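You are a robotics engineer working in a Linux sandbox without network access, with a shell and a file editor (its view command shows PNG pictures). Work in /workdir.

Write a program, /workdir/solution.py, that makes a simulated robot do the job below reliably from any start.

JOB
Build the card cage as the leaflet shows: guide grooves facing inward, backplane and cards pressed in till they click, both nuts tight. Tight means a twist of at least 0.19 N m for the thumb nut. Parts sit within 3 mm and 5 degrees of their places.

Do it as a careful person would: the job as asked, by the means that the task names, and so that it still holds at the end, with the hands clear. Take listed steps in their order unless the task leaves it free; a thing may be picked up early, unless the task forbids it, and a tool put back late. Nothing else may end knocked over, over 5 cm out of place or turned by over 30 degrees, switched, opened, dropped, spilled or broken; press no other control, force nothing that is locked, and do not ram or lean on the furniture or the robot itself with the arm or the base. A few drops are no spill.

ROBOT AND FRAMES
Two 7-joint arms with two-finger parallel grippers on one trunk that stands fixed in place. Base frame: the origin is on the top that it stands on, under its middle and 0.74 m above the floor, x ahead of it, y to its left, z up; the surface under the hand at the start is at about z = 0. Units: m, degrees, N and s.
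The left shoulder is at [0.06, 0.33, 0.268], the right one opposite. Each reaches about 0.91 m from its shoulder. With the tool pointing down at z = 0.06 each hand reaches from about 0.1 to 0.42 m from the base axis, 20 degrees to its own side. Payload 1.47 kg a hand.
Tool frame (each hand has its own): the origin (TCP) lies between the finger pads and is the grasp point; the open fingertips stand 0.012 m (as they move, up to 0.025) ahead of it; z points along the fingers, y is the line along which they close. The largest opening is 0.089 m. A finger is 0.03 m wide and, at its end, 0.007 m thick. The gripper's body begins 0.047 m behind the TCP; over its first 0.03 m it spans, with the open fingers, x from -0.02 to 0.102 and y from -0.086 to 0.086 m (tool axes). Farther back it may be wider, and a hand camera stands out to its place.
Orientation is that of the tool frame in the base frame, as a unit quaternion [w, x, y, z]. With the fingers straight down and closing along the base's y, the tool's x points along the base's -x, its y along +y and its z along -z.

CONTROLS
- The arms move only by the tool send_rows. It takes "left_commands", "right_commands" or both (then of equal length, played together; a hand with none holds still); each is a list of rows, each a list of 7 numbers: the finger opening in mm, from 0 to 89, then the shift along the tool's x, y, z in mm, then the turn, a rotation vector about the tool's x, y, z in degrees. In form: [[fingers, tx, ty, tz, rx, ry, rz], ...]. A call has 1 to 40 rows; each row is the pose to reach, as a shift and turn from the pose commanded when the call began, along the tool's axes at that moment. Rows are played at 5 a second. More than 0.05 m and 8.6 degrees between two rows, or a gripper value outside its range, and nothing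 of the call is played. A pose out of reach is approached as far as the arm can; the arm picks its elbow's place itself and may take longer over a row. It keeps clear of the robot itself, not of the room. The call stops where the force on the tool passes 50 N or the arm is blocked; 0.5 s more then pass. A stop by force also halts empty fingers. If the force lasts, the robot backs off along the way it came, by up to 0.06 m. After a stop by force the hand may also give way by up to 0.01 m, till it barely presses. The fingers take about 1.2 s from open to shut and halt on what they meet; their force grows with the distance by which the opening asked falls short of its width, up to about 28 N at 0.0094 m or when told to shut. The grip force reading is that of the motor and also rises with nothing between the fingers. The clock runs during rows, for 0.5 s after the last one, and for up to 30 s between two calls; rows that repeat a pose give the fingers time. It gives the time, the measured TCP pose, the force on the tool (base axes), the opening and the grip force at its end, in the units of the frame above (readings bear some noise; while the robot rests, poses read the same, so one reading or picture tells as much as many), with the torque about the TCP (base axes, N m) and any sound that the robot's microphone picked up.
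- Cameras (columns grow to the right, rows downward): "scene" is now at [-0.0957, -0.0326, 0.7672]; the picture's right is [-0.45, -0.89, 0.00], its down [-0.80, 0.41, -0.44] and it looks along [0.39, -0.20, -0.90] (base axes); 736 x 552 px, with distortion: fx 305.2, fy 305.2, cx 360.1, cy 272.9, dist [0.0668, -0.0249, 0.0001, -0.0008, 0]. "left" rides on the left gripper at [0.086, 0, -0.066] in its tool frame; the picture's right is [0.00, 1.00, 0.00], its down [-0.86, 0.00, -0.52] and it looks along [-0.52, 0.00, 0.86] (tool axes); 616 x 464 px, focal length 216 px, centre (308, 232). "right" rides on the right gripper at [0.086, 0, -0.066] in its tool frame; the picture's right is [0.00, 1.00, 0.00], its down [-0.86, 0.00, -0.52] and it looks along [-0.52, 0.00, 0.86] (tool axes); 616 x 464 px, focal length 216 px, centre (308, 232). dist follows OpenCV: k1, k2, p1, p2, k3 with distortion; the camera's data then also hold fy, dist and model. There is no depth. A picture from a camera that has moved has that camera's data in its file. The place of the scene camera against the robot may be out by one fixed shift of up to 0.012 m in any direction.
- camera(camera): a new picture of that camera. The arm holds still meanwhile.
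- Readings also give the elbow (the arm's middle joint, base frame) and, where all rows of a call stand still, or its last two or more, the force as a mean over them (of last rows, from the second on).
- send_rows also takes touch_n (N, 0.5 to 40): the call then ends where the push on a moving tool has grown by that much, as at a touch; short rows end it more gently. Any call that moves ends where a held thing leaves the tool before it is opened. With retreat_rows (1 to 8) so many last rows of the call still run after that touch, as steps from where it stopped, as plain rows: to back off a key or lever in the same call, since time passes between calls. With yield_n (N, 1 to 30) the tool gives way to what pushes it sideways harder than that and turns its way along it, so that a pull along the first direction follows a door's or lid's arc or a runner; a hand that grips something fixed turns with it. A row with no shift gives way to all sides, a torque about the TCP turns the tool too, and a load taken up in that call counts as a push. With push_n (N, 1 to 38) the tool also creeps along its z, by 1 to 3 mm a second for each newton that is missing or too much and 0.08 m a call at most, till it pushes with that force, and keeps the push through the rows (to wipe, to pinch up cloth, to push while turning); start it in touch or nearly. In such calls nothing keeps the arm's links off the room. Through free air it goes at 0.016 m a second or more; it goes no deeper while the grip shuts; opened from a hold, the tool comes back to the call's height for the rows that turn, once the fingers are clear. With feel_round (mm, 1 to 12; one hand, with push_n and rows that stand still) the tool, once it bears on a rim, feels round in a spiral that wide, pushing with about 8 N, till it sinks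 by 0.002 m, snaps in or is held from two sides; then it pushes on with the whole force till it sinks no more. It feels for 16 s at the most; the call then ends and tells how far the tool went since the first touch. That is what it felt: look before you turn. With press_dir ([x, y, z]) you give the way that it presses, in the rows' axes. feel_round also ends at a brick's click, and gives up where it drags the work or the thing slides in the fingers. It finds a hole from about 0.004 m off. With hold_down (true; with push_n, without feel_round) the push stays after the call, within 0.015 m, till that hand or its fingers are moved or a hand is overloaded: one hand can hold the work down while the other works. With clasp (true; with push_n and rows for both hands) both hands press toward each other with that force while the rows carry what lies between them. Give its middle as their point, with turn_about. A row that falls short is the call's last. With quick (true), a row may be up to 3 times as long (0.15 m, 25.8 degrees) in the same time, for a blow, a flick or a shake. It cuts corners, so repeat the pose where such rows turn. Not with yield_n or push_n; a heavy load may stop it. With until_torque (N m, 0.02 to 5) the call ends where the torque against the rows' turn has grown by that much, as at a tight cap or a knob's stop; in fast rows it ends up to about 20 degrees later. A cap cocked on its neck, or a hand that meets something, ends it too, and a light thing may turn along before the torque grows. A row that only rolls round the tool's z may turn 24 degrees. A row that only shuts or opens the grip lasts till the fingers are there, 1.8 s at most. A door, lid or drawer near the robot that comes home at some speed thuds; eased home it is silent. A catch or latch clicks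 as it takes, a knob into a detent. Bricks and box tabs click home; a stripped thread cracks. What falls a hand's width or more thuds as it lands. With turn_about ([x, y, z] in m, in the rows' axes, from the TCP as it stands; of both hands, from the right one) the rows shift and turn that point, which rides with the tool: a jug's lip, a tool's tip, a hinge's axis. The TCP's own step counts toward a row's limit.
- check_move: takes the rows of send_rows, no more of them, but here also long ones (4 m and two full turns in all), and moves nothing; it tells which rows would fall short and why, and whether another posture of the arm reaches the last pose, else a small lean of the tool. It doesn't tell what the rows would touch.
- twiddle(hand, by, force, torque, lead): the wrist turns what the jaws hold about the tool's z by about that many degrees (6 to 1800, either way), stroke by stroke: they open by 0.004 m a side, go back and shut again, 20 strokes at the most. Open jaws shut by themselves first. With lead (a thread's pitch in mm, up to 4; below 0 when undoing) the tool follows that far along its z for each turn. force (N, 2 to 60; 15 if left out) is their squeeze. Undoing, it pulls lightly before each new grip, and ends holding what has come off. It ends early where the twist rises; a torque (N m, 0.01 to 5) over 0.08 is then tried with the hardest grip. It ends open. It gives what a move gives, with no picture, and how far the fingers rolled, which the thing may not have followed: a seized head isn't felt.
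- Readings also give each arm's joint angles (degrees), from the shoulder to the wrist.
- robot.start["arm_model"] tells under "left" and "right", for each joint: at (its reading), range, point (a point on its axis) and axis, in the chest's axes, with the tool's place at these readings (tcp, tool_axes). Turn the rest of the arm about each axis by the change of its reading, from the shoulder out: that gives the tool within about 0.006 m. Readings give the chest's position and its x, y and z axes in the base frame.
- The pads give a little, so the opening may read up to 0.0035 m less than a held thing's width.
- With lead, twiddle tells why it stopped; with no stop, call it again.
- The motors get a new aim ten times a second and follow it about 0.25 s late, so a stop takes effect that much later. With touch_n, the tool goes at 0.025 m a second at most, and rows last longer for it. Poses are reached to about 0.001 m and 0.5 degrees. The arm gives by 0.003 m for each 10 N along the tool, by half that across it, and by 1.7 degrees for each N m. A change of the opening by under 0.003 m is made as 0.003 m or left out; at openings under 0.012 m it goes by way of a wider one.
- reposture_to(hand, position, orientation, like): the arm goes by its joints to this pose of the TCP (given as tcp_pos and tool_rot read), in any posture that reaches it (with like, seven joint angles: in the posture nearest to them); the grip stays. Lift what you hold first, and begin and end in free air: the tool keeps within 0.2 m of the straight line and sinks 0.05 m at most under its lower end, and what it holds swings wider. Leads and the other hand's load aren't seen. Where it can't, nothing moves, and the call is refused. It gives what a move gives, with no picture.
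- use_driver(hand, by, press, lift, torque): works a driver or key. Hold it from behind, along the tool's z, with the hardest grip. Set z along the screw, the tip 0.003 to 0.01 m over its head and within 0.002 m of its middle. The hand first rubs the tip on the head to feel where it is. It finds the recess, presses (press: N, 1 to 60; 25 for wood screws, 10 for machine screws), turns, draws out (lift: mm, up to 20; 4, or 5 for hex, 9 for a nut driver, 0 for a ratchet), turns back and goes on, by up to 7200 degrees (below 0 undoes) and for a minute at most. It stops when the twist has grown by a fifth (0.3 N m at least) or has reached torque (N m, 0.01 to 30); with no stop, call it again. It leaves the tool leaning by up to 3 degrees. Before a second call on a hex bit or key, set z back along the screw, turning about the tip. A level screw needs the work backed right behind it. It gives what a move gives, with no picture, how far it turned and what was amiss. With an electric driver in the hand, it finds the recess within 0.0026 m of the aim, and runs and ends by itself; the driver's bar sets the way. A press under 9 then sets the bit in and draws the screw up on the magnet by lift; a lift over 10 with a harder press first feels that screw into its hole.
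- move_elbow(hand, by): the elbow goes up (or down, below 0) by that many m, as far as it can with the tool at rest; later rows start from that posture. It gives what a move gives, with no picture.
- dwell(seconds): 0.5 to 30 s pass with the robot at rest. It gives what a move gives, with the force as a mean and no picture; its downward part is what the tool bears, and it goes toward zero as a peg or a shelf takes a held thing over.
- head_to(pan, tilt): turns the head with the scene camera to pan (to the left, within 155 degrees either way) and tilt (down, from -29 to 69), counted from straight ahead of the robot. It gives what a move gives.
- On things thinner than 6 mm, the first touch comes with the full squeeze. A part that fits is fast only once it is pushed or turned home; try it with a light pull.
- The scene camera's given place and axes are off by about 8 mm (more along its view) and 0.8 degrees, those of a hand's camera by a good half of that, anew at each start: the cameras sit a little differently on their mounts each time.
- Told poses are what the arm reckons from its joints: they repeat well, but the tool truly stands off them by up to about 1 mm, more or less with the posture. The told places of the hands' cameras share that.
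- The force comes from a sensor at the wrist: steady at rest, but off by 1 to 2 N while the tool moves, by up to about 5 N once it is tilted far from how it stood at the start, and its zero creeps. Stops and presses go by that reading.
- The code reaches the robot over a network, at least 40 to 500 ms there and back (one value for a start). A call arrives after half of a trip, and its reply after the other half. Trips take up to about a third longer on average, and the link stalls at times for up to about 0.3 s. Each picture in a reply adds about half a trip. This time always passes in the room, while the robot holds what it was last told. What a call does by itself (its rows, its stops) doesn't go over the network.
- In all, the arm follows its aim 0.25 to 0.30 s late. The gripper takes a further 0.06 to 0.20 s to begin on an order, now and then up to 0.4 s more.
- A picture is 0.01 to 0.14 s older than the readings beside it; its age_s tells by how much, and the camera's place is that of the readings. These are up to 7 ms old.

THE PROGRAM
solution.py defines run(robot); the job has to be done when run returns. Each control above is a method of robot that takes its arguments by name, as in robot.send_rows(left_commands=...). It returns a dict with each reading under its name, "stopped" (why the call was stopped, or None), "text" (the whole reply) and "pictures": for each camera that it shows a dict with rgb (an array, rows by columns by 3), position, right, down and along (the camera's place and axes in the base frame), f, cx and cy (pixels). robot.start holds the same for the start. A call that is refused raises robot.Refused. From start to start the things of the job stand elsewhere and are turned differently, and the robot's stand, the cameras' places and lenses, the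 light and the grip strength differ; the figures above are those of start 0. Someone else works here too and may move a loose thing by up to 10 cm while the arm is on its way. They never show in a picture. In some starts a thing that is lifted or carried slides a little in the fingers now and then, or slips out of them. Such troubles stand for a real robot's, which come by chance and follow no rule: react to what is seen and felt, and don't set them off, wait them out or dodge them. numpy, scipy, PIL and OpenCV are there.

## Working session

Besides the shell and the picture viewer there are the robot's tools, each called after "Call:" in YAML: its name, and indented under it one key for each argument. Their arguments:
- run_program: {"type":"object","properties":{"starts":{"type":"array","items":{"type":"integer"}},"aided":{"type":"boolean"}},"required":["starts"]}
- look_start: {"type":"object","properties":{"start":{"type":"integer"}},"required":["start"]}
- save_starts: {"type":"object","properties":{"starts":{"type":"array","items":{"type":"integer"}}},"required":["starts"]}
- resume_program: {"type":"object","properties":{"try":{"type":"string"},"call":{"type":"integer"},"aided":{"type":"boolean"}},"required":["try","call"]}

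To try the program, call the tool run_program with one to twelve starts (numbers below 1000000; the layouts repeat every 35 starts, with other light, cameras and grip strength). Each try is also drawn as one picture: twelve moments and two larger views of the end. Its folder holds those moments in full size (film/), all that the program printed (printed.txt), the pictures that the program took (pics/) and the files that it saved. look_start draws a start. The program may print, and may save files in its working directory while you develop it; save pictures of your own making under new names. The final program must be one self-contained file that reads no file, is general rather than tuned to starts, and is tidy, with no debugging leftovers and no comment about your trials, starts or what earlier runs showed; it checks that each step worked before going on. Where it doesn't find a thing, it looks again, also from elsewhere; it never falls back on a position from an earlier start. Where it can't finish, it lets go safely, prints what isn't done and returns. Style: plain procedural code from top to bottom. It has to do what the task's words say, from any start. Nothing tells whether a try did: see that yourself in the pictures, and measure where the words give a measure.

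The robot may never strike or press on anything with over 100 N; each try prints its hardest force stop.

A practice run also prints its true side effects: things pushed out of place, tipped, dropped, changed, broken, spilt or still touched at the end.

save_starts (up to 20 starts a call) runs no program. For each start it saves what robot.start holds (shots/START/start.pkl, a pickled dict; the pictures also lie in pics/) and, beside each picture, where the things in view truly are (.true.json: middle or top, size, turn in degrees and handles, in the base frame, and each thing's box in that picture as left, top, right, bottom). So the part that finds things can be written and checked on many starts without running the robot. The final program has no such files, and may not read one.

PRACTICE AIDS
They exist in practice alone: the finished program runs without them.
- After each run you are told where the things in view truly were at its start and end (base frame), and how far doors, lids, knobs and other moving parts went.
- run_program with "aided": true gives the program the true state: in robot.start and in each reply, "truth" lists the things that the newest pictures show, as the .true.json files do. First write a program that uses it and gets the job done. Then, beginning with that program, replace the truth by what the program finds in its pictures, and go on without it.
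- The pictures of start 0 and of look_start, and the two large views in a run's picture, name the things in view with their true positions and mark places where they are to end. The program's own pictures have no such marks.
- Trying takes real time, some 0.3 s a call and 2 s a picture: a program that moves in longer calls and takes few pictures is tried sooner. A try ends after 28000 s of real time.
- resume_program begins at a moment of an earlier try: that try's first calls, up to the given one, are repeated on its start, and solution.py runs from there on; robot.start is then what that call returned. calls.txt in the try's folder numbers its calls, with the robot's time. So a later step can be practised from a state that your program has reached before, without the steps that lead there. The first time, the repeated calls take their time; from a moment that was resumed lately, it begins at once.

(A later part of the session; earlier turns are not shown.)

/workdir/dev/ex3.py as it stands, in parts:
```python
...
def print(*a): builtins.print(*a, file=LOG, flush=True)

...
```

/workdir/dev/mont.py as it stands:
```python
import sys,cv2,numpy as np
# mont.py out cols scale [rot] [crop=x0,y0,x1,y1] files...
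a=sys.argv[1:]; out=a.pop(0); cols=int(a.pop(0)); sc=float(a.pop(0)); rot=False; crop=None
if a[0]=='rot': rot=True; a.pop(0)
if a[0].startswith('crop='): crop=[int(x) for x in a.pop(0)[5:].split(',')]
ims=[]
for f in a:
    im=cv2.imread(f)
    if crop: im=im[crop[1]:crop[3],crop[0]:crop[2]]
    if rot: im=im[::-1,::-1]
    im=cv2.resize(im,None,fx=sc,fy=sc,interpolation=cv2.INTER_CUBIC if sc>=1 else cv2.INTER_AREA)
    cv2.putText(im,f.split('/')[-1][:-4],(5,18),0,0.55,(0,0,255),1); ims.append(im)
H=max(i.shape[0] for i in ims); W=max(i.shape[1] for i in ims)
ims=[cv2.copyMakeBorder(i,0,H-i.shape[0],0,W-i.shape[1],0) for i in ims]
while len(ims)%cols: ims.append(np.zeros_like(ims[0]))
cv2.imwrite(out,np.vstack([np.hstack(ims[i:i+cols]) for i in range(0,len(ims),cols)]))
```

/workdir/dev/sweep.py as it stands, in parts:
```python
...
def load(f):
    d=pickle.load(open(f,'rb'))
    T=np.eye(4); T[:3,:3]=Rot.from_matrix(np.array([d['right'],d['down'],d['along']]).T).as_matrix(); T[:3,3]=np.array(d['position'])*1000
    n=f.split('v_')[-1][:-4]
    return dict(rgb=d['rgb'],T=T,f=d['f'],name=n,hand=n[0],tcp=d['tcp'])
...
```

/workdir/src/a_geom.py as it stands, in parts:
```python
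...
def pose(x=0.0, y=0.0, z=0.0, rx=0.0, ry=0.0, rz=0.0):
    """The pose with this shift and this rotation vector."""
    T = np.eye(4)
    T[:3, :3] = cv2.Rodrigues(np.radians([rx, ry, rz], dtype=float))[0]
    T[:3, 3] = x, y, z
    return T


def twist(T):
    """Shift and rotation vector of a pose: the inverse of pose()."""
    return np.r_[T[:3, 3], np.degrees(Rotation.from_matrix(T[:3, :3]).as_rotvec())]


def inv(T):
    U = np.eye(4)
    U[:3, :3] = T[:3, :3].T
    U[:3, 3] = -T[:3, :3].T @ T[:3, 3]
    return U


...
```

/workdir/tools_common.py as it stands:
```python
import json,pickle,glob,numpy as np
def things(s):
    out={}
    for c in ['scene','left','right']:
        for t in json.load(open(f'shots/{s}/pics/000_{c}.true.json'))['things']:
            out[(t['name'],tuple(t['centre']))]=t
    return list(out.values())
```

```bash
cd /workdir && python3 dev/mont.py /tmp/m.png 3 1 rot runs/010_start0/pics/0{10,13,15,17,20,22}_left.png runs/010_start0/pics/0{32,35,37,39,42,44}_right.png; cat runs/010_start0/log.txt | cut -c1-150; cat shots/0/pics/000_scene.true.json | head -c 2500
```

```text
  [1] 1s send l  p=[454.2 -85.1 329.3] F=[0.2, 0.2, 0.0] M=[-0.02, 0.03, 0.0] g=88.8  
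  [2] 2s send r  p=[  68.1 -730.3  329.4] F=[0.3, 0.3, 0.0] M=[-0.04, 0.05, 0.0] g=88.8  
  [3] 5s repo r  p=[  64.5 -539.9  329.6] F=[0.2, 0.2, 0.3] M=[-0.04, 0.04, 0.01] g=88.8  
  [4] 6s repo r  p=[   5.7 -532.4  330.3] F=[0.4, 0.1, 0.2] M=[-0.01, 0.06, 0.0] g=88.8  
  [5] 7s repo r  p=[ -38.1 -697.7  300. ] F=[0.3, 0.3, 0.0] M=[-0.05, 0.05, -0.01] g=88.8  
  [6] 11s repo l  p=[204.7 177.7 330.2] F=[0.2, -0.3, -0.1] M=[0.04, 0.02, -0.02] g=88.8  
  [7] 15s repo l  p=[299.8 149.7 330.4] F=[-0.1, -0.2, 0.0] M=[0.04, -0.01, -0.02] g=88.8  
  [8] camera left 
  [9] 17s repo l  p=[299.7 149.7 330.2] F=[0.2, -0.2, 0.0] M=[0.04, 0.02, -0.02] g=88.8  
  [10] camera left 
  [11] 19s repo l  p=[299.7 149.7 330. ] F=[0.2, -0.3, -0.3] M=[0.04, 0.04, -0.02] g=88.8  
  [12] camera left 
  [13] 22s repo l  p=[299.5 149.6 329.7] F=[0.1, 0.0, -0.3] M=[0.01, 0.02, -0.02] g=88.8  
  [14] camera left 
  [15] 24s repo l  p=[299.3 149.5 329.6] F=[0.1, -0.5, -0.2] M=[0.08, 0.02, -0.01] g=88.8  
  [16] camera left 
  [17] 26s repo l  p=[299.2 149.7 329.8] F=[0.1, 0.0, 0.0] M=[0.0, 0.01, -0.01] g=88.8  
  [18] camera left 
  [19] 30s repo l  p=[227.9 203.7 329.5] F=[0.1, -0.1, -0.3] M=[0.01, 0.02, -0.02] g=88.8  
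  [20] 34s repo l  p=[  5.2 532.4 329.7] F=[0.0, 0.0, -0.3] M=[-0.01, 0.0, -0.02] g=88.8  
  [21] 36s repo l  p=[-38.4 697.4 299.6] F=[-0.1, -0.2, -0.5] M=[0.03, -0.02, -0.02] g=88.8  
  [22] 37s repo r  p=[   5.6 -532.3  329.8] F=[-0.1, 0.1, 0.3] M=[-0.01, -0.01, 0.01] g=88.8  
  [23] 41s repo r  p=[ 227.3 -203.7  330.1] F=[0.3, 0.3, 0.1] M=[-0.05, 0.03, 0.01] g=88.8  
  [24] 44s repo r  p=[ 299.9 -149.8  329.8] F=[-0.1, -0.2, 0.1] M=[0.02, -0.01, 0.01] g=88.8  
  [25] camera right 
  [26] 47s repo r  p=[ 300.  -149.8  329.8] F=[0.1, 0.0, 0.0] M=[-0.02, 0.0, 0.01] g=88.8  
  [27] camera right 
  [28] 49s repo r  p=[ 300.  -150.   329.7] F=[0.3, 0.3, 0.2] M=[-0.05, 0.03, 0.02] g=88.8  
  [29] camera right 
  [30] 51s repo r  p=[ 299.8 -149.8  329.6] F=[0.1, 0.1, 0.0] M=[-0.02, 0.01, 0.0] g=88.8  
  [31] camera right 
  [32] 54s repo r  p=[ 299.8 -149.8  330.2] F=[0.1, 0.3, 0.0] M=[-0.05, 0.02, 0.0] g=88.8  
  [33] camera right 
  [34] 56s repo r  p=[ 299.7 -149.6  330. ] F=[0.0, 0.2, 0.2] M=[-0.03, 0.01, 0.01] g=88.8  
  [35] camera right 
cpu 0.44577024000000004
{"time_s": 0.0, "things": [{"name": "cage chassis", "centre": [0.266, -0.231, 0.064], "size": [0.23, 0.136, 0.128], "yaw": -9.0, "tilt": 0, "foot_top_z": [0.0, 0.128], "box": [328, 209, 406, 307]}, {"name": "card guide", "centre": [0.349, 0.055, 0.048], "size": [0.014, 0.012, 0.088], "yaw": 90.0, "tilt": 0, "foot_top_z": [0.004, 0.092], "box": [244, 262, 261, 282]}, {"name": "card guide", "centre": [0.349, 0.015, 0.048], "size": [0.014, 0.012, 0.088], "yaw": 90.0, "tilt": 0, "foot_top_z": [0.004, 0.092], "box": [260, 257, 275, 275]}, {"name": "card guide", "centre": [0.349, -0.025, 0.048], "size": [0.014, 0.012, 0.088], "yaw": 90.0, "tilt": 0, "foot_top_z": [0.004, 0.092], "box": [275, 250, 289, 270]}, {"name":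 "card guide", "centre": [0.349, -0.065, 0.048], "size": [0.014, 0.012, 0.088], "yaw": 90.0, "tilt": 0, "foot_top_z": [0.004, 0.092], "box": [290, 244, 302, 264]}, {"name": "card guide", "centre": [0.401, 0.055, 0.048], "size": [0.014, 0.012, 0.088], "yaw": -90.0, "tilt": 0, "foot_top_z": [0.004, 0.092], "box": [238, 247, 254, 265]}, {"name": "card guide", "centre": [0.401, 0.015, 0.048], "size": [0.014, 0.012, 0.088], "yaw": -90.0, "tilt": 0, "foot_top_z": [0.004, 0.092], "box": [253, 241, 268, 259]}, {"name": "card guide", "centre": [0.401, -0.025, 0.048], "size": [0.014, 0.012, 0.088], "yaw": -90.0, "tilt": 0, "foot_top_z": [0.004, 0.092], "box": [269, 235, 280, 253]}, {"name": "card guide", "centre": [0.401, -0.065, 0.048], "size": [0.014, 0.012, 0.088], "yaw": -90.0, "tilt": 0, "foot_top_z": [0.004, 0.092], "box": [284, 229, 294, 249]}, {"name": "hold-down bar", "centre": [0.09, -0.587, 0.006], "size": [0.228, 0.016, 0.012], "yaw": 98.0, "tilt": 0, "foot_top_z": [0.0, 0.012], "box": [501, 240, 539, 270]}, {"name": "backplane", "centre": [0.167, 0.083, 0.008], "size": [0.184, 0.078, 0.015], "yaw": -126.0, "tilt": 0, "foot_top_z": [0.0, 0.015], "box": [229, 324, 311, 368]}, {"name": "green card", "centre": [0.345, -0.434, 0.053], "size": [0.02, 0.108, 0.097], "yaw": -90.0, "tilt": 0, "foot_top_z": [0.004, 0.101], "box": [405, 185, 418, 211]}, {"name": "blue card", "centre": [0.345, -0.566, 0.053], "size": [0.02, 0.108, 0.097], "yaw": -90.0, "tilt": 0, "foot_top_z": [0.004, 0.101]}, {"name": "yellow card", "centre": [0.345, -0.478, 0.053], "size": [0.02, 0.108, 0.097], "yaw": -90.0, "tilt": 0, "foot_top_z": [0.004, 0.101], "box": [418, 180, 425, 190]}, {"name": "thumb nut", "centre": [0.223, -0.399, 0.007], "size": [0.025, 0.025, 0.014], "yaw": 77.
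```

View /tmp/m.png

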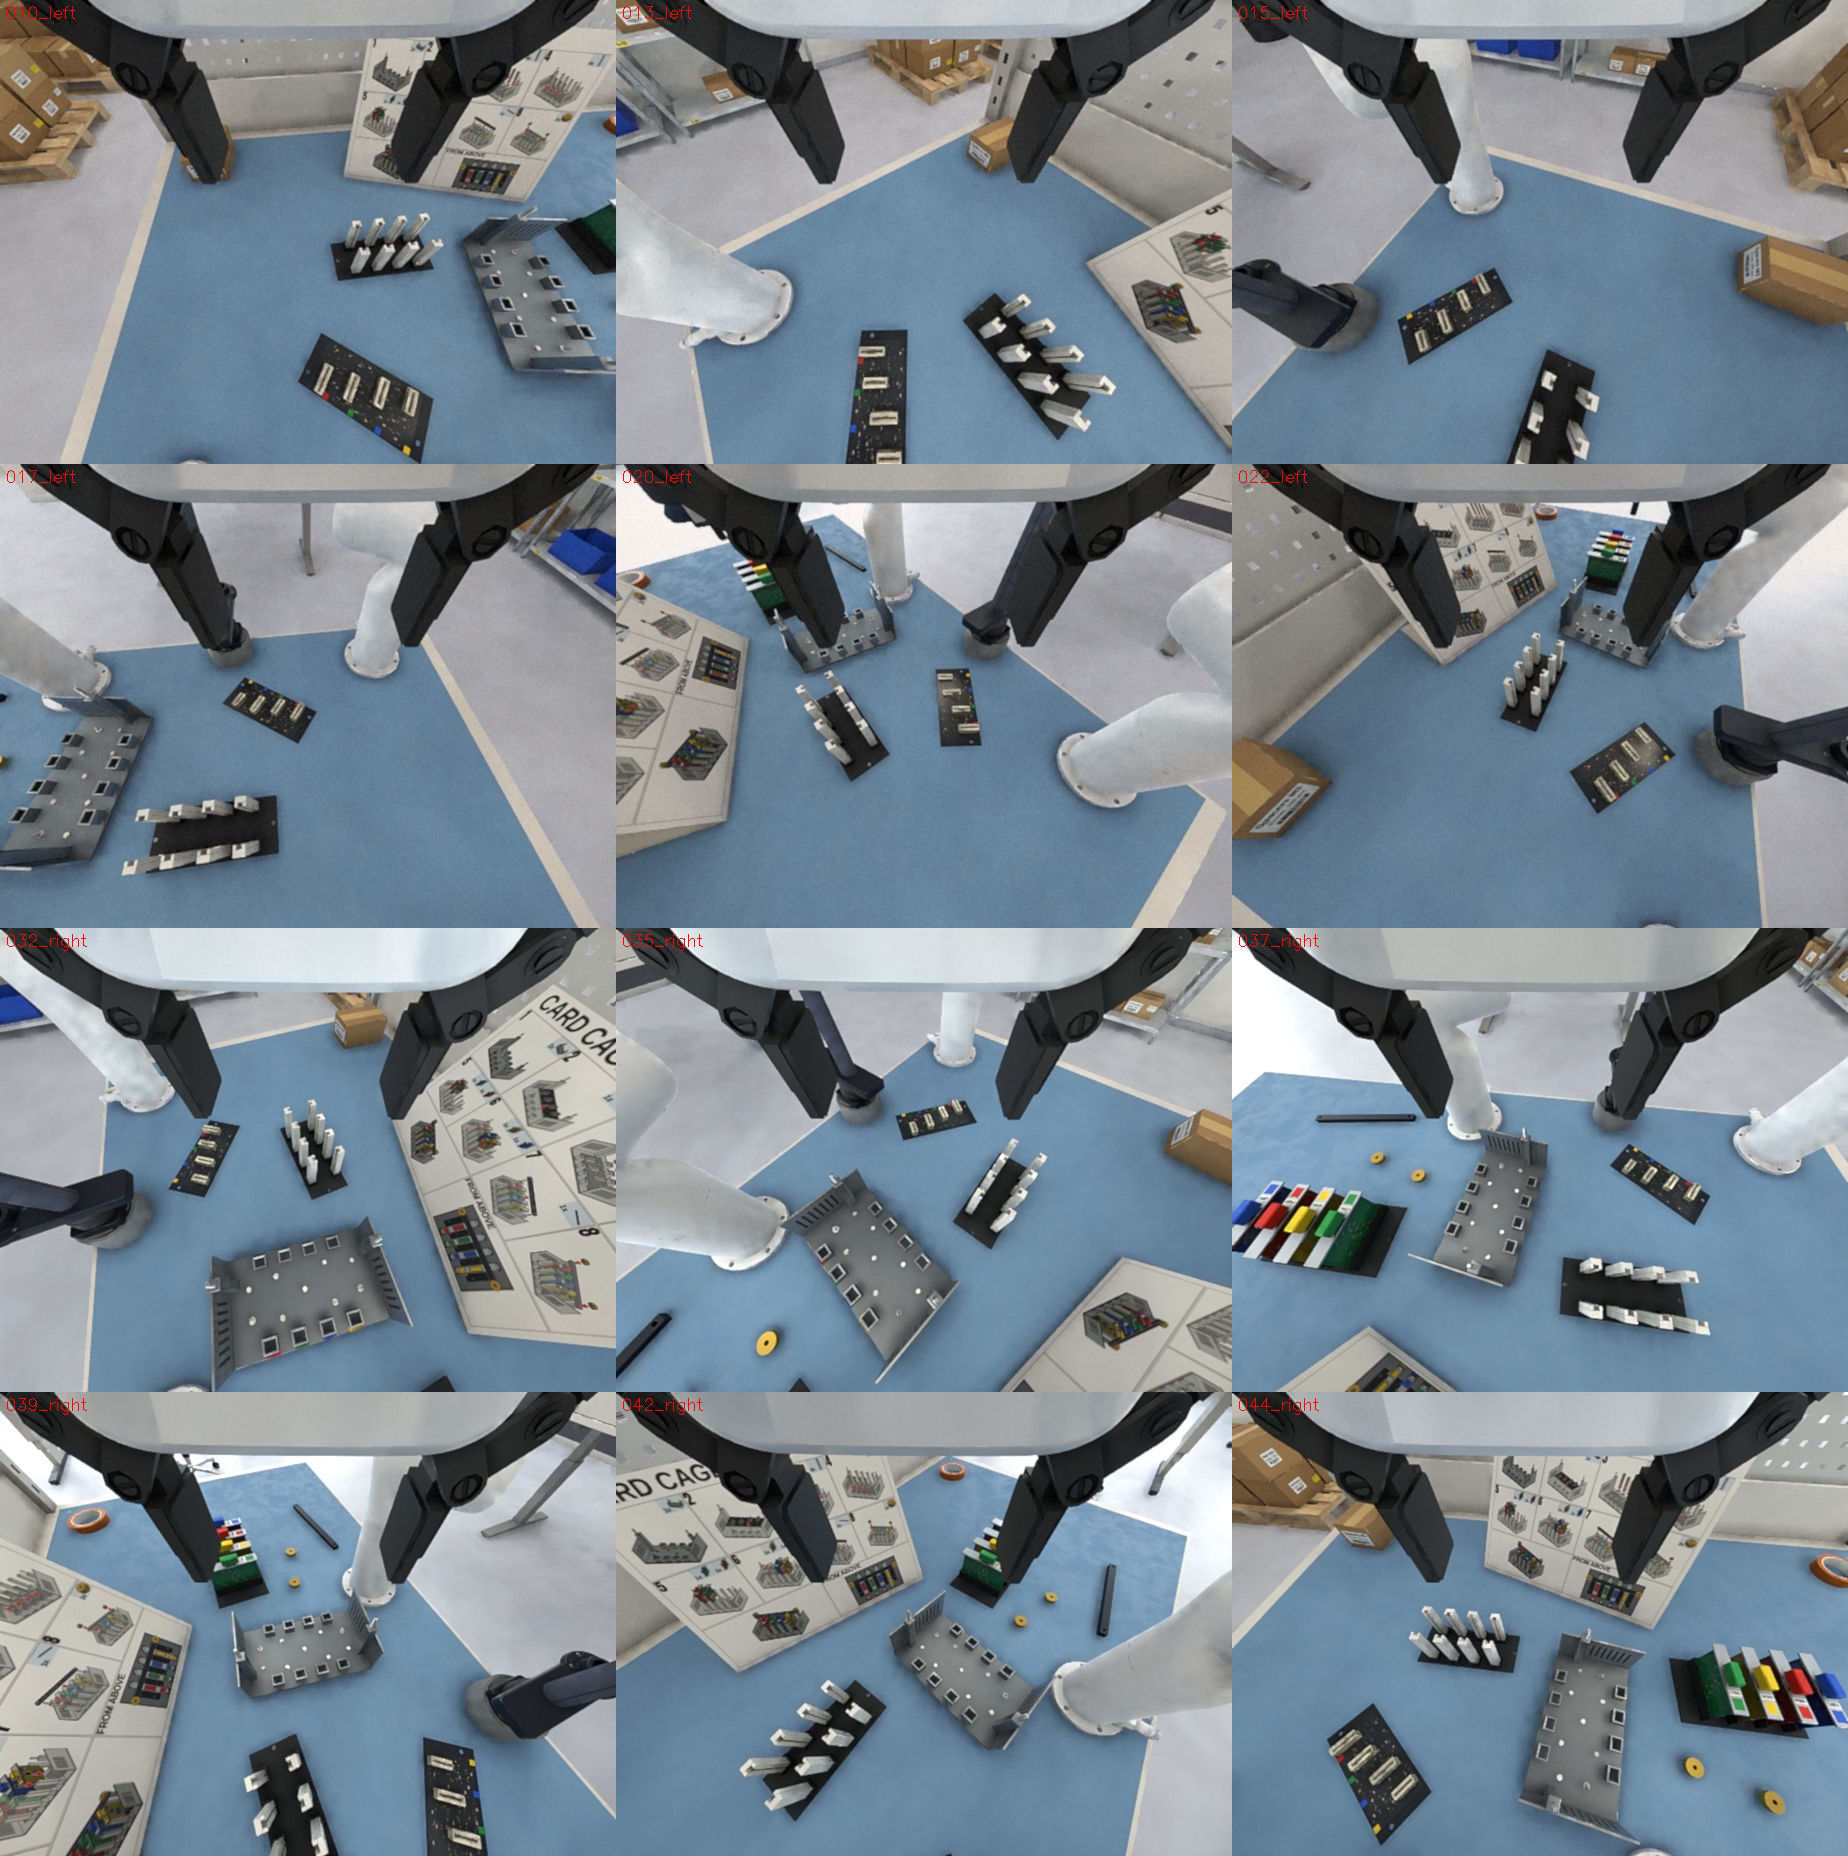

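```bash
cd /workdir && python3 - <<'E'
from tools_common import *
import collections
names=collections.defaultdict(list)
for s in range(35):
    for t in things(s): names[t['name']].append((s,t))
for n,l in names.items():
    print(n,len({s for s,_ in l}),{tuple(t['size']) for _,t in l} if len({tuple(t['size']) for _,t in l})<4 else ('var',np.min([t['size'] for _,t in l],0),np.max([t['size'] for _,t in l],0)), {t.get('tilt') for _,t in l}, {tuple(t.get('foot_top_z',())) for _,t in l} if len({tuple(t.get('foot_top_z',())) for _,t in l})<4 else '')
E
ls runs/010_start0/film | head -20; cat runs/010_start0/printed.txt | head -30 | cut -c1-600
```

```text
cage chassis 35 {(0.23, 0.136, 0.128)} {0} {(0.0, 0.129), (0.0, 0.128)}
card guide 35 {(0.014, 0.012, 0.088)} {0} {(0.004, 0.092)}
hold-down bar 35 {(0.228, 0.016, 0.012)} {0} {(0.0, 0.012)}
backplane 35 {(0.184, 0.078, 0.015)} {0} {(0.0, 0.015)}
green card 34 {(0.02, 0.108, 0.097)} {0} {(0.004, 0.101)}
blue card 35 {(0.02, 0.108, 0.097)} {0} {(0.004, 0.101)}
yellow card 35 {(0.02, 0.108, 0.097)} {0} {(0.004, 0.101)}
thumb nut 35 {(0.025, 0.025, 0.014)} {0} {(0.0, 0.014)}
red card 34 {(0.02, 0.108, 0.097)} {0} {(0.004, 0.101)}
00_0s.png
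01_6s.png
02_11s.png
03_17s.png
04_24s.png
05_30s.png
06_30s.png
07_35s.png
08_41s.png
09_47s.png
10_54s.png
11_56s.png
```

```bash
cd /workdir && grep -l -i leaflet -r shots runs --include=*.json --include=*.txt | head; cat runs/010_start0/printed.txt | head -5; cat runs/010_start0/calls.txt | head -5; python3 -c "
import json;d=json.load(open('shots/0/pics/000_scene.true.json'));print(d.keys());print([ (k,v) for k,v in d.items() if k!='things'])"
python3 dev/mont.py /tmp/m.png 2 1 runs/010_start0/film/05_30s.png runs/010_start15/film/05*.png runs/010_start8/film/05*.png runs/010_start17/film/05*.png
```

```text
1 0.9 s send_rows
2 2.0 s send_rows
3 4.7 s reposture_to
4 5.9 s reposture_to
5 7.4 s reposture_to
dict_keys(['time_s', 'things'])
[('time_s', 0.0)]
```

View /tmp/m.png

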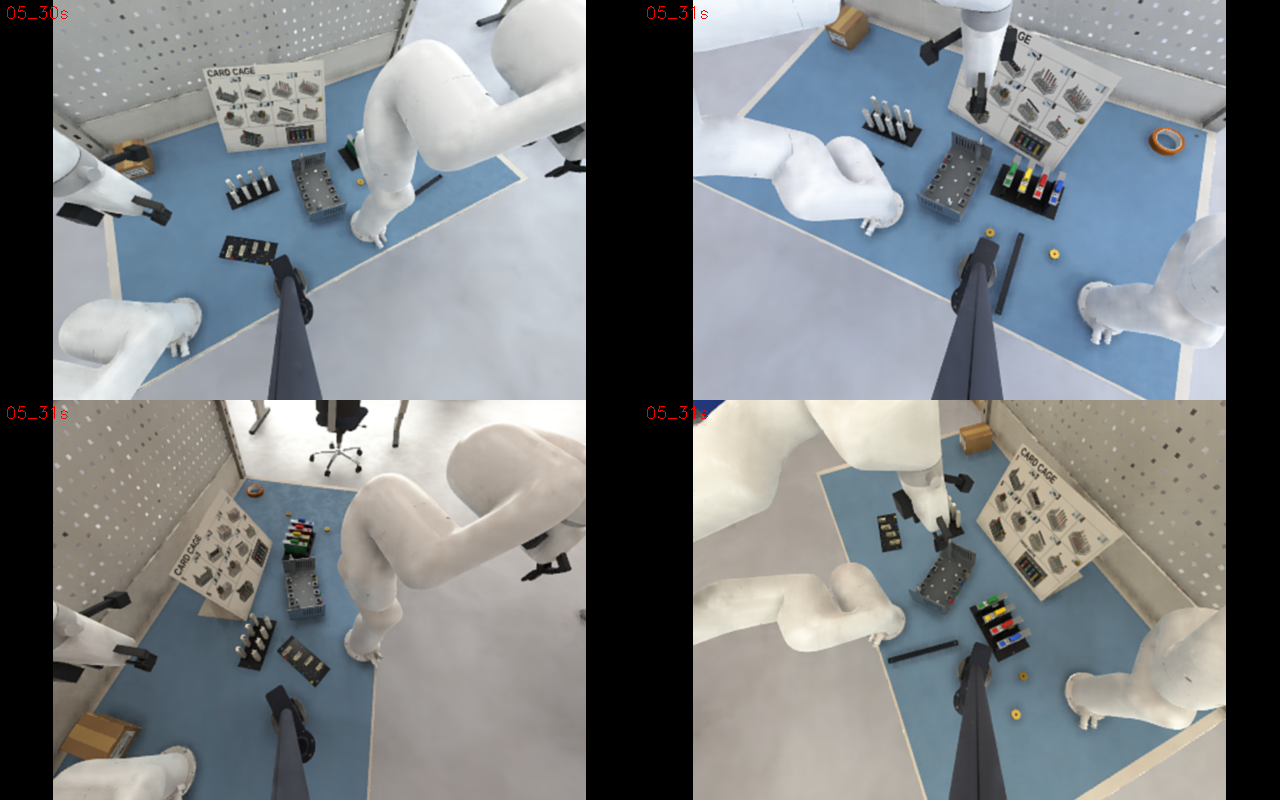

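```bash
cd /workdir && ls runs/00[789]_start9/v_*.png | sed 's/.*start9.//' | tr '\n' ' '; ls runs/007_start9/v_*.png | wc -l; ls runs/008_start9/v_*.png | wc -l
```

```text
v_l_bp_done.png v_l_bp_down.png v_l_bp_held.png v_l_bp_hover.png v_l_bp_in.png v_l_bp_low.png v_l_bp_over.png v_l_bp_shut.png v_l_g0_done.png v_l_g0_held.png v_l_g0_hover.png v_l_g0_low.png v_l_g0_shut.png v_l_g1_done.png v_l_g1_held.png v_l_g1_hover.png v_l_g1_low.png v_l_g2_done.png v_l_g2_held.png v_l_g2_hover.png v_l_g2_low.png v_l_g3_done.png v_l_g3_held.png v_l_g3_hover.png v_l_g3_low.png v_l_g4_done.png v_l_g4_held.png v_l_g4_hover.png v_l_g4_low.png v_l_g5_done.png v_l_g5_held.png v_l_g5_hover.png v_l_g5_low.png v_l_g6_done.png v_l_g6_held.png v_l_g6_hover.png v_l_g6_low.png v_l_g7_done.png v_l_g7_held.png v_l_g7_hover.png v_l_g7_low.png v_s_end.png v_r_bar_done.png v_r_bar_held.png v_r_bar_hover.png v_r_bar_in.png v_r_bar_low.png v_r_c0_done.png v_r_c0_held.png v_r_c0_hover.png v_r_c0_low.png v_r_c0_mid.png v_r_c1_done.png v_r_c1_held.png v_r_c1_hover.png v_r_c1_low.png v_r_c2_done.png v_r_c2_held.png v_r_c2_hover.png v_r_c2_low.png v_r_c3_done.png v_r_c3_held.png v_r_c3_hover.png v_r_c3_low.png v_r_n0_done.png v_r_n0_held.png v_r_n0_hover.png v_r_n0_low.png v_r_n0_on.png v_r_n0_t0.png v_r_n0_t1.png v_r_n0_t2.png v_r_n1_done.png v_r_n1_held.png v_r_n1_hover.png v_r_n1_low.png v_r_n1_on.png v_r_n1_t0.png v_r_n1_t1.png v_r_n1_t2.png v_r_n1_t3.png v_r_n1_t4.png v_r_n1_t5.png 42
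22
```

```bash
cd /workdir && f(){ ls runs/00[789]_start9/v_$1.png | head -1; }; python3 dev/mont.py /tmp/m.png 3 1 rot $(f l_bp_hover) $(f l_bp_low) $(f l_g5_hover) $(f l_g5_low) $(f l_g1_low) $(f r_c1_hover) $(f r_c1_low) $(f r_bar_low) $(f r_n0_low)
```

```text
(no output)
```

View /tmp/m.png

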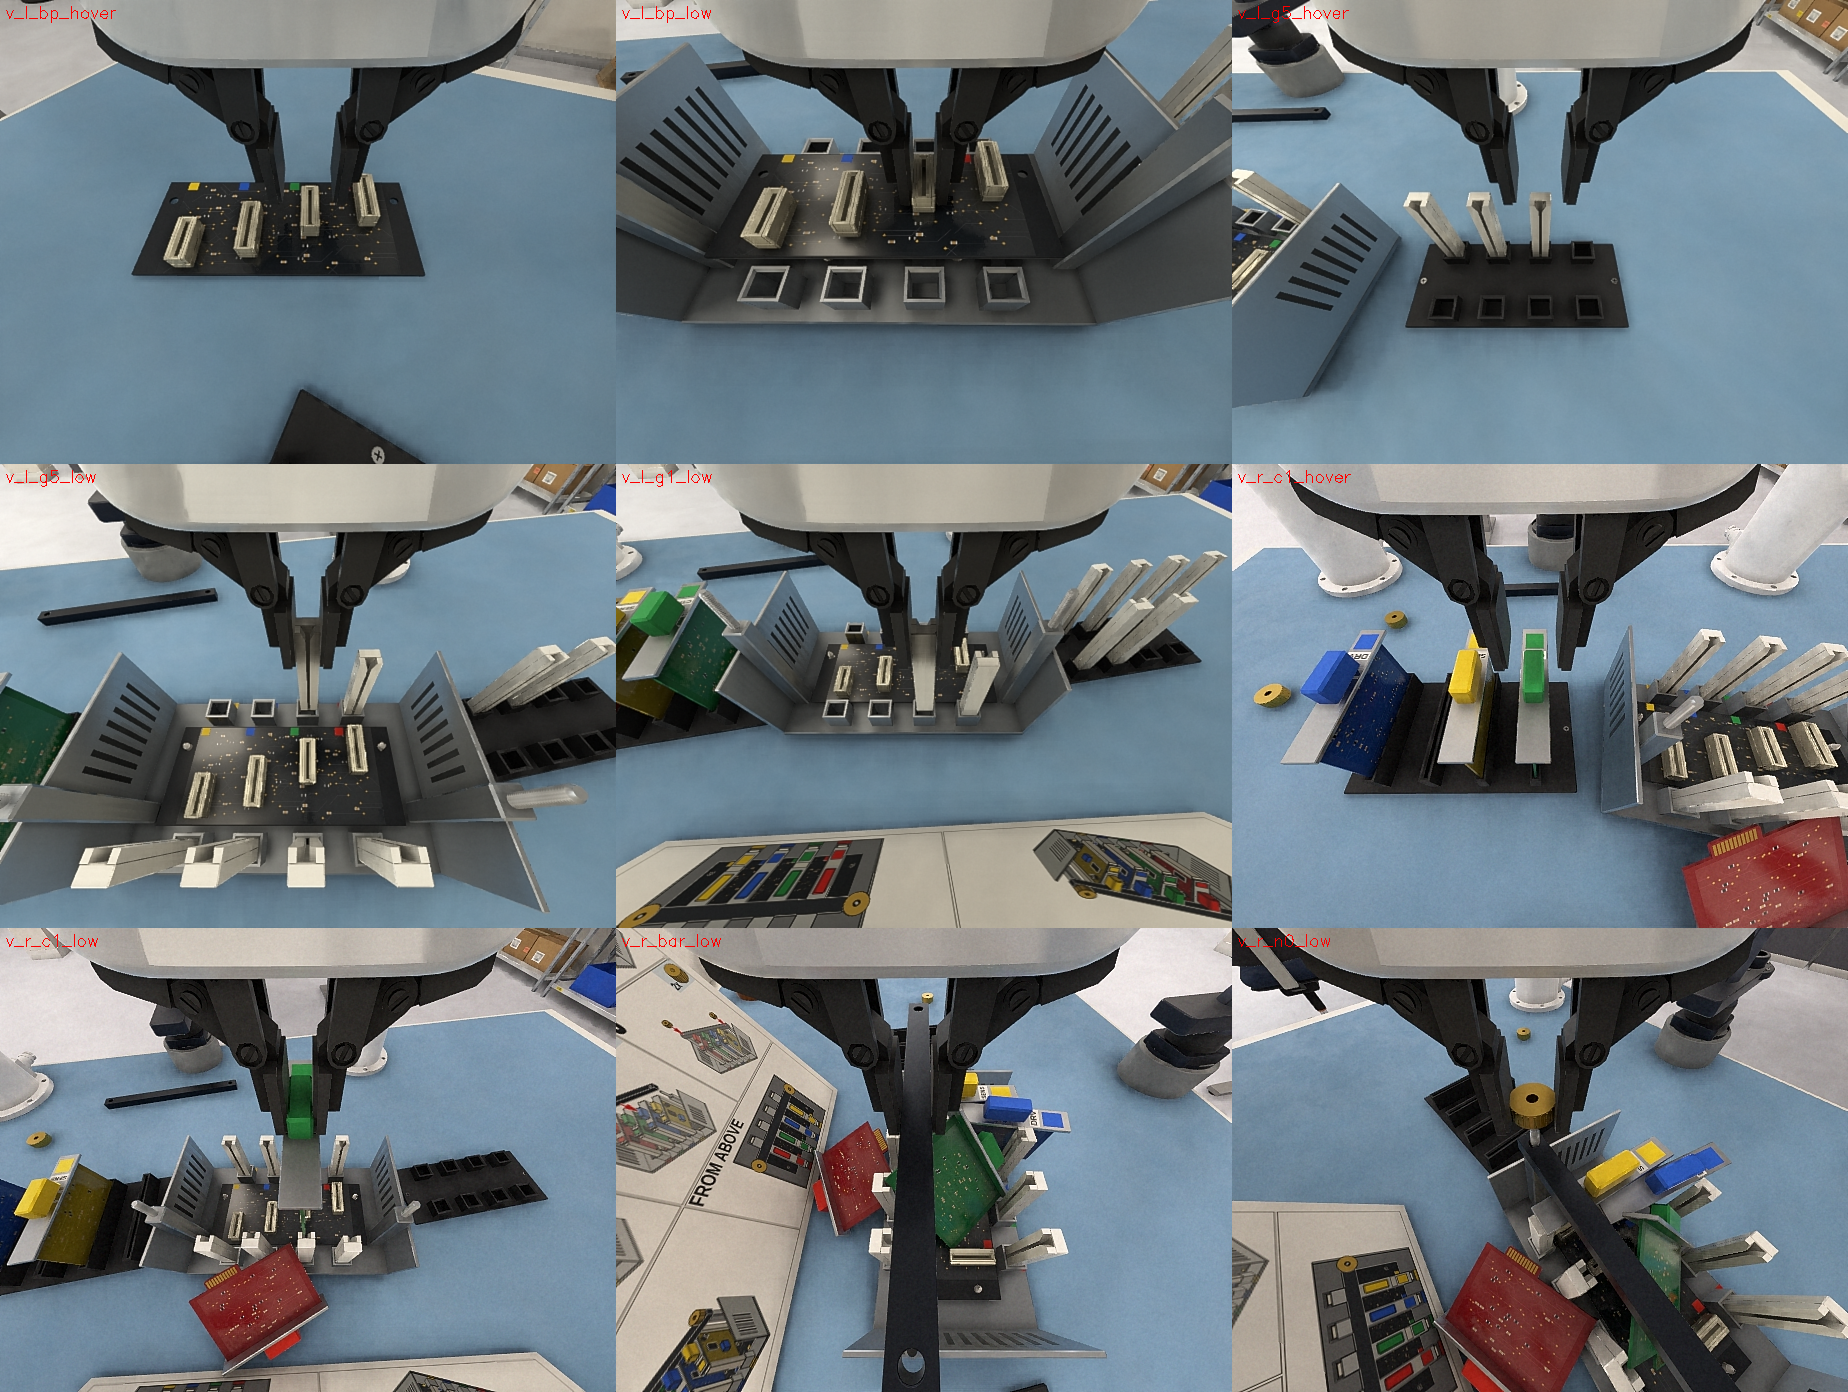

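```bash
cd /workdir && cat > dev/tape.py <<'E'
import pickle,cv2,numpy as np,glob,sys
sys.path.insert(0,'/workdir')
np.set_printoptions(precision=2,suppress=True,linewidth=200)
def read(path):
    out=[]
    with open(path if path.endswith('.pkl') else path+'/tape.pkl','rb') as f:
        while True:
            try: out.append(pickle.load(f))
            except Exception: break
    return out
def pic_of(r,h):
    p=dict(r['pictures'][h]); p['rgb']=cv2.imdecode(p['png'],1); return p
def src(*names,g=None):
    for n in names: exec(compile(open(glob.glob(f'/workdir/src/{n}_*.py')[0]).read(),n,'exec'),g)
E
python3 - <<'E'
import sys; sys.path.insert(0,'dev')
from tape import *
src('a',g=globals())
for d in sorted(glob.glob('runs/010_*')):
    t=read(d); last=None; res={}
    for n,a,r in t:
        if n=='camera':
            h=a['camera']; p=pic_of(r,h)
            T=np.eye(4); T[:3,:3]=np.array([p['right'],p['down'],p['along']]).T; T[:3,3]=np.array(p['position'])*1000
            U=np.eye(4); U[:3,:3]=Rotation.from_quat(np.roll(last[h+'_tool_rot'],-1)).as_matrix(); U[:3,3]=np.array(last[h+'_tcp_pos'])*1000
            res.setdefault(h,[]).append((twist(inv(pose(86.45,0,-66.1,ry=-31.147)@pose(rz=90))@inv(U)@T),p))
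        else: last=r
    print(d[9:],[(np.mean([x for x,_ in l],0),l[0][1]['f'],l[0][1]['cx'],l[0][1]['cy']) for h,l in res.items()])
print({k:v for k,v in p.items() if k not in('rgb','png')}); print(r.keys()); print(t[0][2].keys())
E
```

```text
start0 [(array([ 0.15, -0.27,  0.51,  0.02, -0.01,  0.03]), 216.1, 308.0, 232.0), (array([ 0.04,  0.47, -0.75,  0.01, -0.03,  0.02]), 216.1, 308.0, 232.0)]
start13 [(array([ 0.02, -0.42,  0.84,  0.02, -0.04,  0.09]), 216.1, 308.0, 232.0), (array([ 0.1 ,  0.66, -1.15,  0.  , -0.08,  0.04]), 216.1, 308.0, 232.0)]
start14 [(array([ 0.19, -0.27,  0.51,  0.01, -0.06,  0.03]), 216.1, 308.0, 232.0), (array([ 0.1 ,  0.58, -1.  ,  0.02, -0.06,  0.05]), 216.1, 308.0, 232.0)]
start15 [(array([ 0.14, -0.39,  0.68,  0.02, -0.05,  0.07]), 216.1, 308.0, 232.0), (array([ 0.04,  0.55, -0.97,  0.  ,  0.01,  0.04]), 216.1, 308.0, 232.0)]
start17 [(array([-0.  , -0.32,  0.45,  0.02, -0.  , -0.  ]), 216.1, 308.0, 232.0), (array([ 0.1 ,  0.52, -0.89,  0.01, -0.02,  0.04]), 216.1, 308.0, 232.0)]
start2 [(array([ 0.02, -0.42,  0.48, -0.  , -0.  ,  0.03]), 216.1, 308.0, 232.0), (array([ 0.08,  0.6 , -0.91,  0.02, -0.  ,  0.04]), 216.1, 308.0, 232.0)]
start23 [(array([ 0.05, -0.27,  0.61,  0.04, -0.03,  0.  ]), 216.1, 308.0, 232.0), (array([ 0.12, -0.  , -1.02,  0.01, -0.05,  0.05]), 216.1, 308.0, 232.0)]
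start26 [(array([ 0.04, -0.41,  0.67, -0.  , -0.05,  0.04]), 216.1, 308.0, 232.0), (array([ 0.04,  0.55, -1.03, -0.01, -0.02,  0.1 ]), 216.1, 308.0, 232.0)]
start30 [(array([ 0.01, -0.46,  0.85,  0.02,  0.01,  0.01]), 216.1, 308.0, 232.0), (array([-0.01,  0.69, -1.2 ,  0.03,  0.  , -0.01]), 216.1, 308.0, 232.0)]
start31 [(array([ 0.04, -0.22,  0.62,  0.02, -0.03,  0.02]), 216.1, 308.0, 232.0), (array([ 0.09,  0.67, -0.94,  0.01,  0.01,  0.03]), 216.1, 308.0, 232.0)]
start6 [(array([ 0.09, -0.26,  0.61, -0.  , -0.04,  0.05]), 216.1, 308.0, 232.0), (array([ 0.03,  0.69, -1.04,  0.03, -0.06,  0.06]), 216.1, 308.0, 232.0)]
start8 [(array([ 0.09, -0.31,  0.74, -0.01,  0.02, -0.03]), 216.1, 308.0, 232.0), (array([-0.03,  0.61, -1.14,  0.02,  0.03, -0.05]), 216.1, 308.0, 232.0)]
{'position': array([ 0.21, -0.16,  0.4 ]), 'right': array([-0.12,  0.99,  0.  ]), 'down': array([0.85, 0.11, 0.51]), 'along': array([ 0.51,  0.06, -0.86]), 'f': 216.1, 'cx': 308.0, 'cy': 232.0, 'age_s': 0.032}
dict_keys(['stopped', 'text', 'taken', 'truth', 'pictures'])
dict_keys(['stopped', 'text', 'time_s', 'left_tcp_pos', 'left_tool_rot', 'left_wrist_force', 'left_moment', 'left_finger_gap', 'left_grip_force', 'left_joint angles', 'left_elbow', 'right_tcp_pos', 'right_tool_rot', 'right_wrist_force', 'right_moment', 'right_finger_gap', 'right_grip_force', 'right_joint angles', 'right_elbow', 'chest position', 'chest axes', 'head pan, tilt', 'truth', 'arm_model', 'pictures'])
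```

```bash
cd /workdir && cat > /tmp/col.py <<'E'
import sys; sys.path.insert(0,'/workdir/dev')
from tape import *
rows=[]
for d in sorted(glob.glob('runs/010_*')):
    t=read(d); ims=[]
    ps=[pic_of(r,a['camera']) for n,a,r in t if n=='camera']
    out=[]
    for p in ps:
        im=p['rgb'].astype(np.float32)+4; px=im[:260:4,::4].reshape(-1,3)
        k=np.log(px[:,2]/px[:,0]); ok=(k>0.12)&(px[:,1]>50)&(px[:,1]<px[:,2])&(px[:,1]>px[:,0])
        mat=np.median(px[ok],0); out.append((mat,ok.mean())); p['n']=im/mat*[90,130,165]
    print(d[9:],out[0][0],out[3][0],out[6][0],out[9][0],'min frac',round(min(o[1] for o in out),2))
    for i in (0,11): ims.append(np.clip(ps[i]['n'],0,255).astype(np.uint8)[300::-1,::-1,::-1][::1,::1])
    rows.append(np.hstack([cv2.resize(i,None,fx=.75,fy=.75,interpolation=cv2.INTER_AREA) for i in ims]))
cv2.imwrite('/tmp/m.png',np.vstack([np.hstack(rows[i:i+2]) for i in range(0,12,2)]))
E
python3 /tmp/col.py
```

```text
start0 [105. 134. 157.] [103. 131. 154.] [105. 136. 161.] [110. 141. 167.] min frac 0.46
start13 [119. 145. 161.] [105. 129. 143.] [153. 189. 207.] [130. 161. 178.] min frac 0.45
start14 [120. 156. 189.] [116. 151. 183.] [123. 161. 204.] [109. 143. 180.] min frac 0.49
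start15 [113. 146. 176.] [113. 146. 177.] [110. 140. 170.] [110. 139. 167.] min frac 0.39
start17 [109. 126. 137.] [118. 136. 146.] [ 96. 121. 135.] [108. 134. 149.] min frac 0.37
start2 [ 94. 116. 131.] [ 95. 116. 131.] [ 92. 106. 110.] [ 97. 111. 115.] min frac 0.43
start23 [121. 153. 175.] [118. 150. 171.] [110. 140. 166.] [107. 136. 161.] min frac 0.45
start26 [ 88. 112. 129.] [ 85. 109. 125.] [ 94. 124. 145.] [101. 134. 157.] min frac 0.38
start30 [ 84. 109. 133.] [ 94. 121. 146.] [ 86. 113. 137.] [ 93. 121. 146.] min frac 0.4
start31 [ 87.  110.  130.5] [ 85. 107. 126.] [ 97. 123. 144.] [ 90. 113. 133.] min frac 0.46
start6 [101.  124.  139.5] [ 96. 118. 133.] [ 87. 118. 142.] [ 88. 118. 143.] min frac 0.48
start8 [ 90. 107. 120.] [ 88. 104. 117.] [ 93. 116. 135.] [ 95. 119. 137.] min frac 0.35
```

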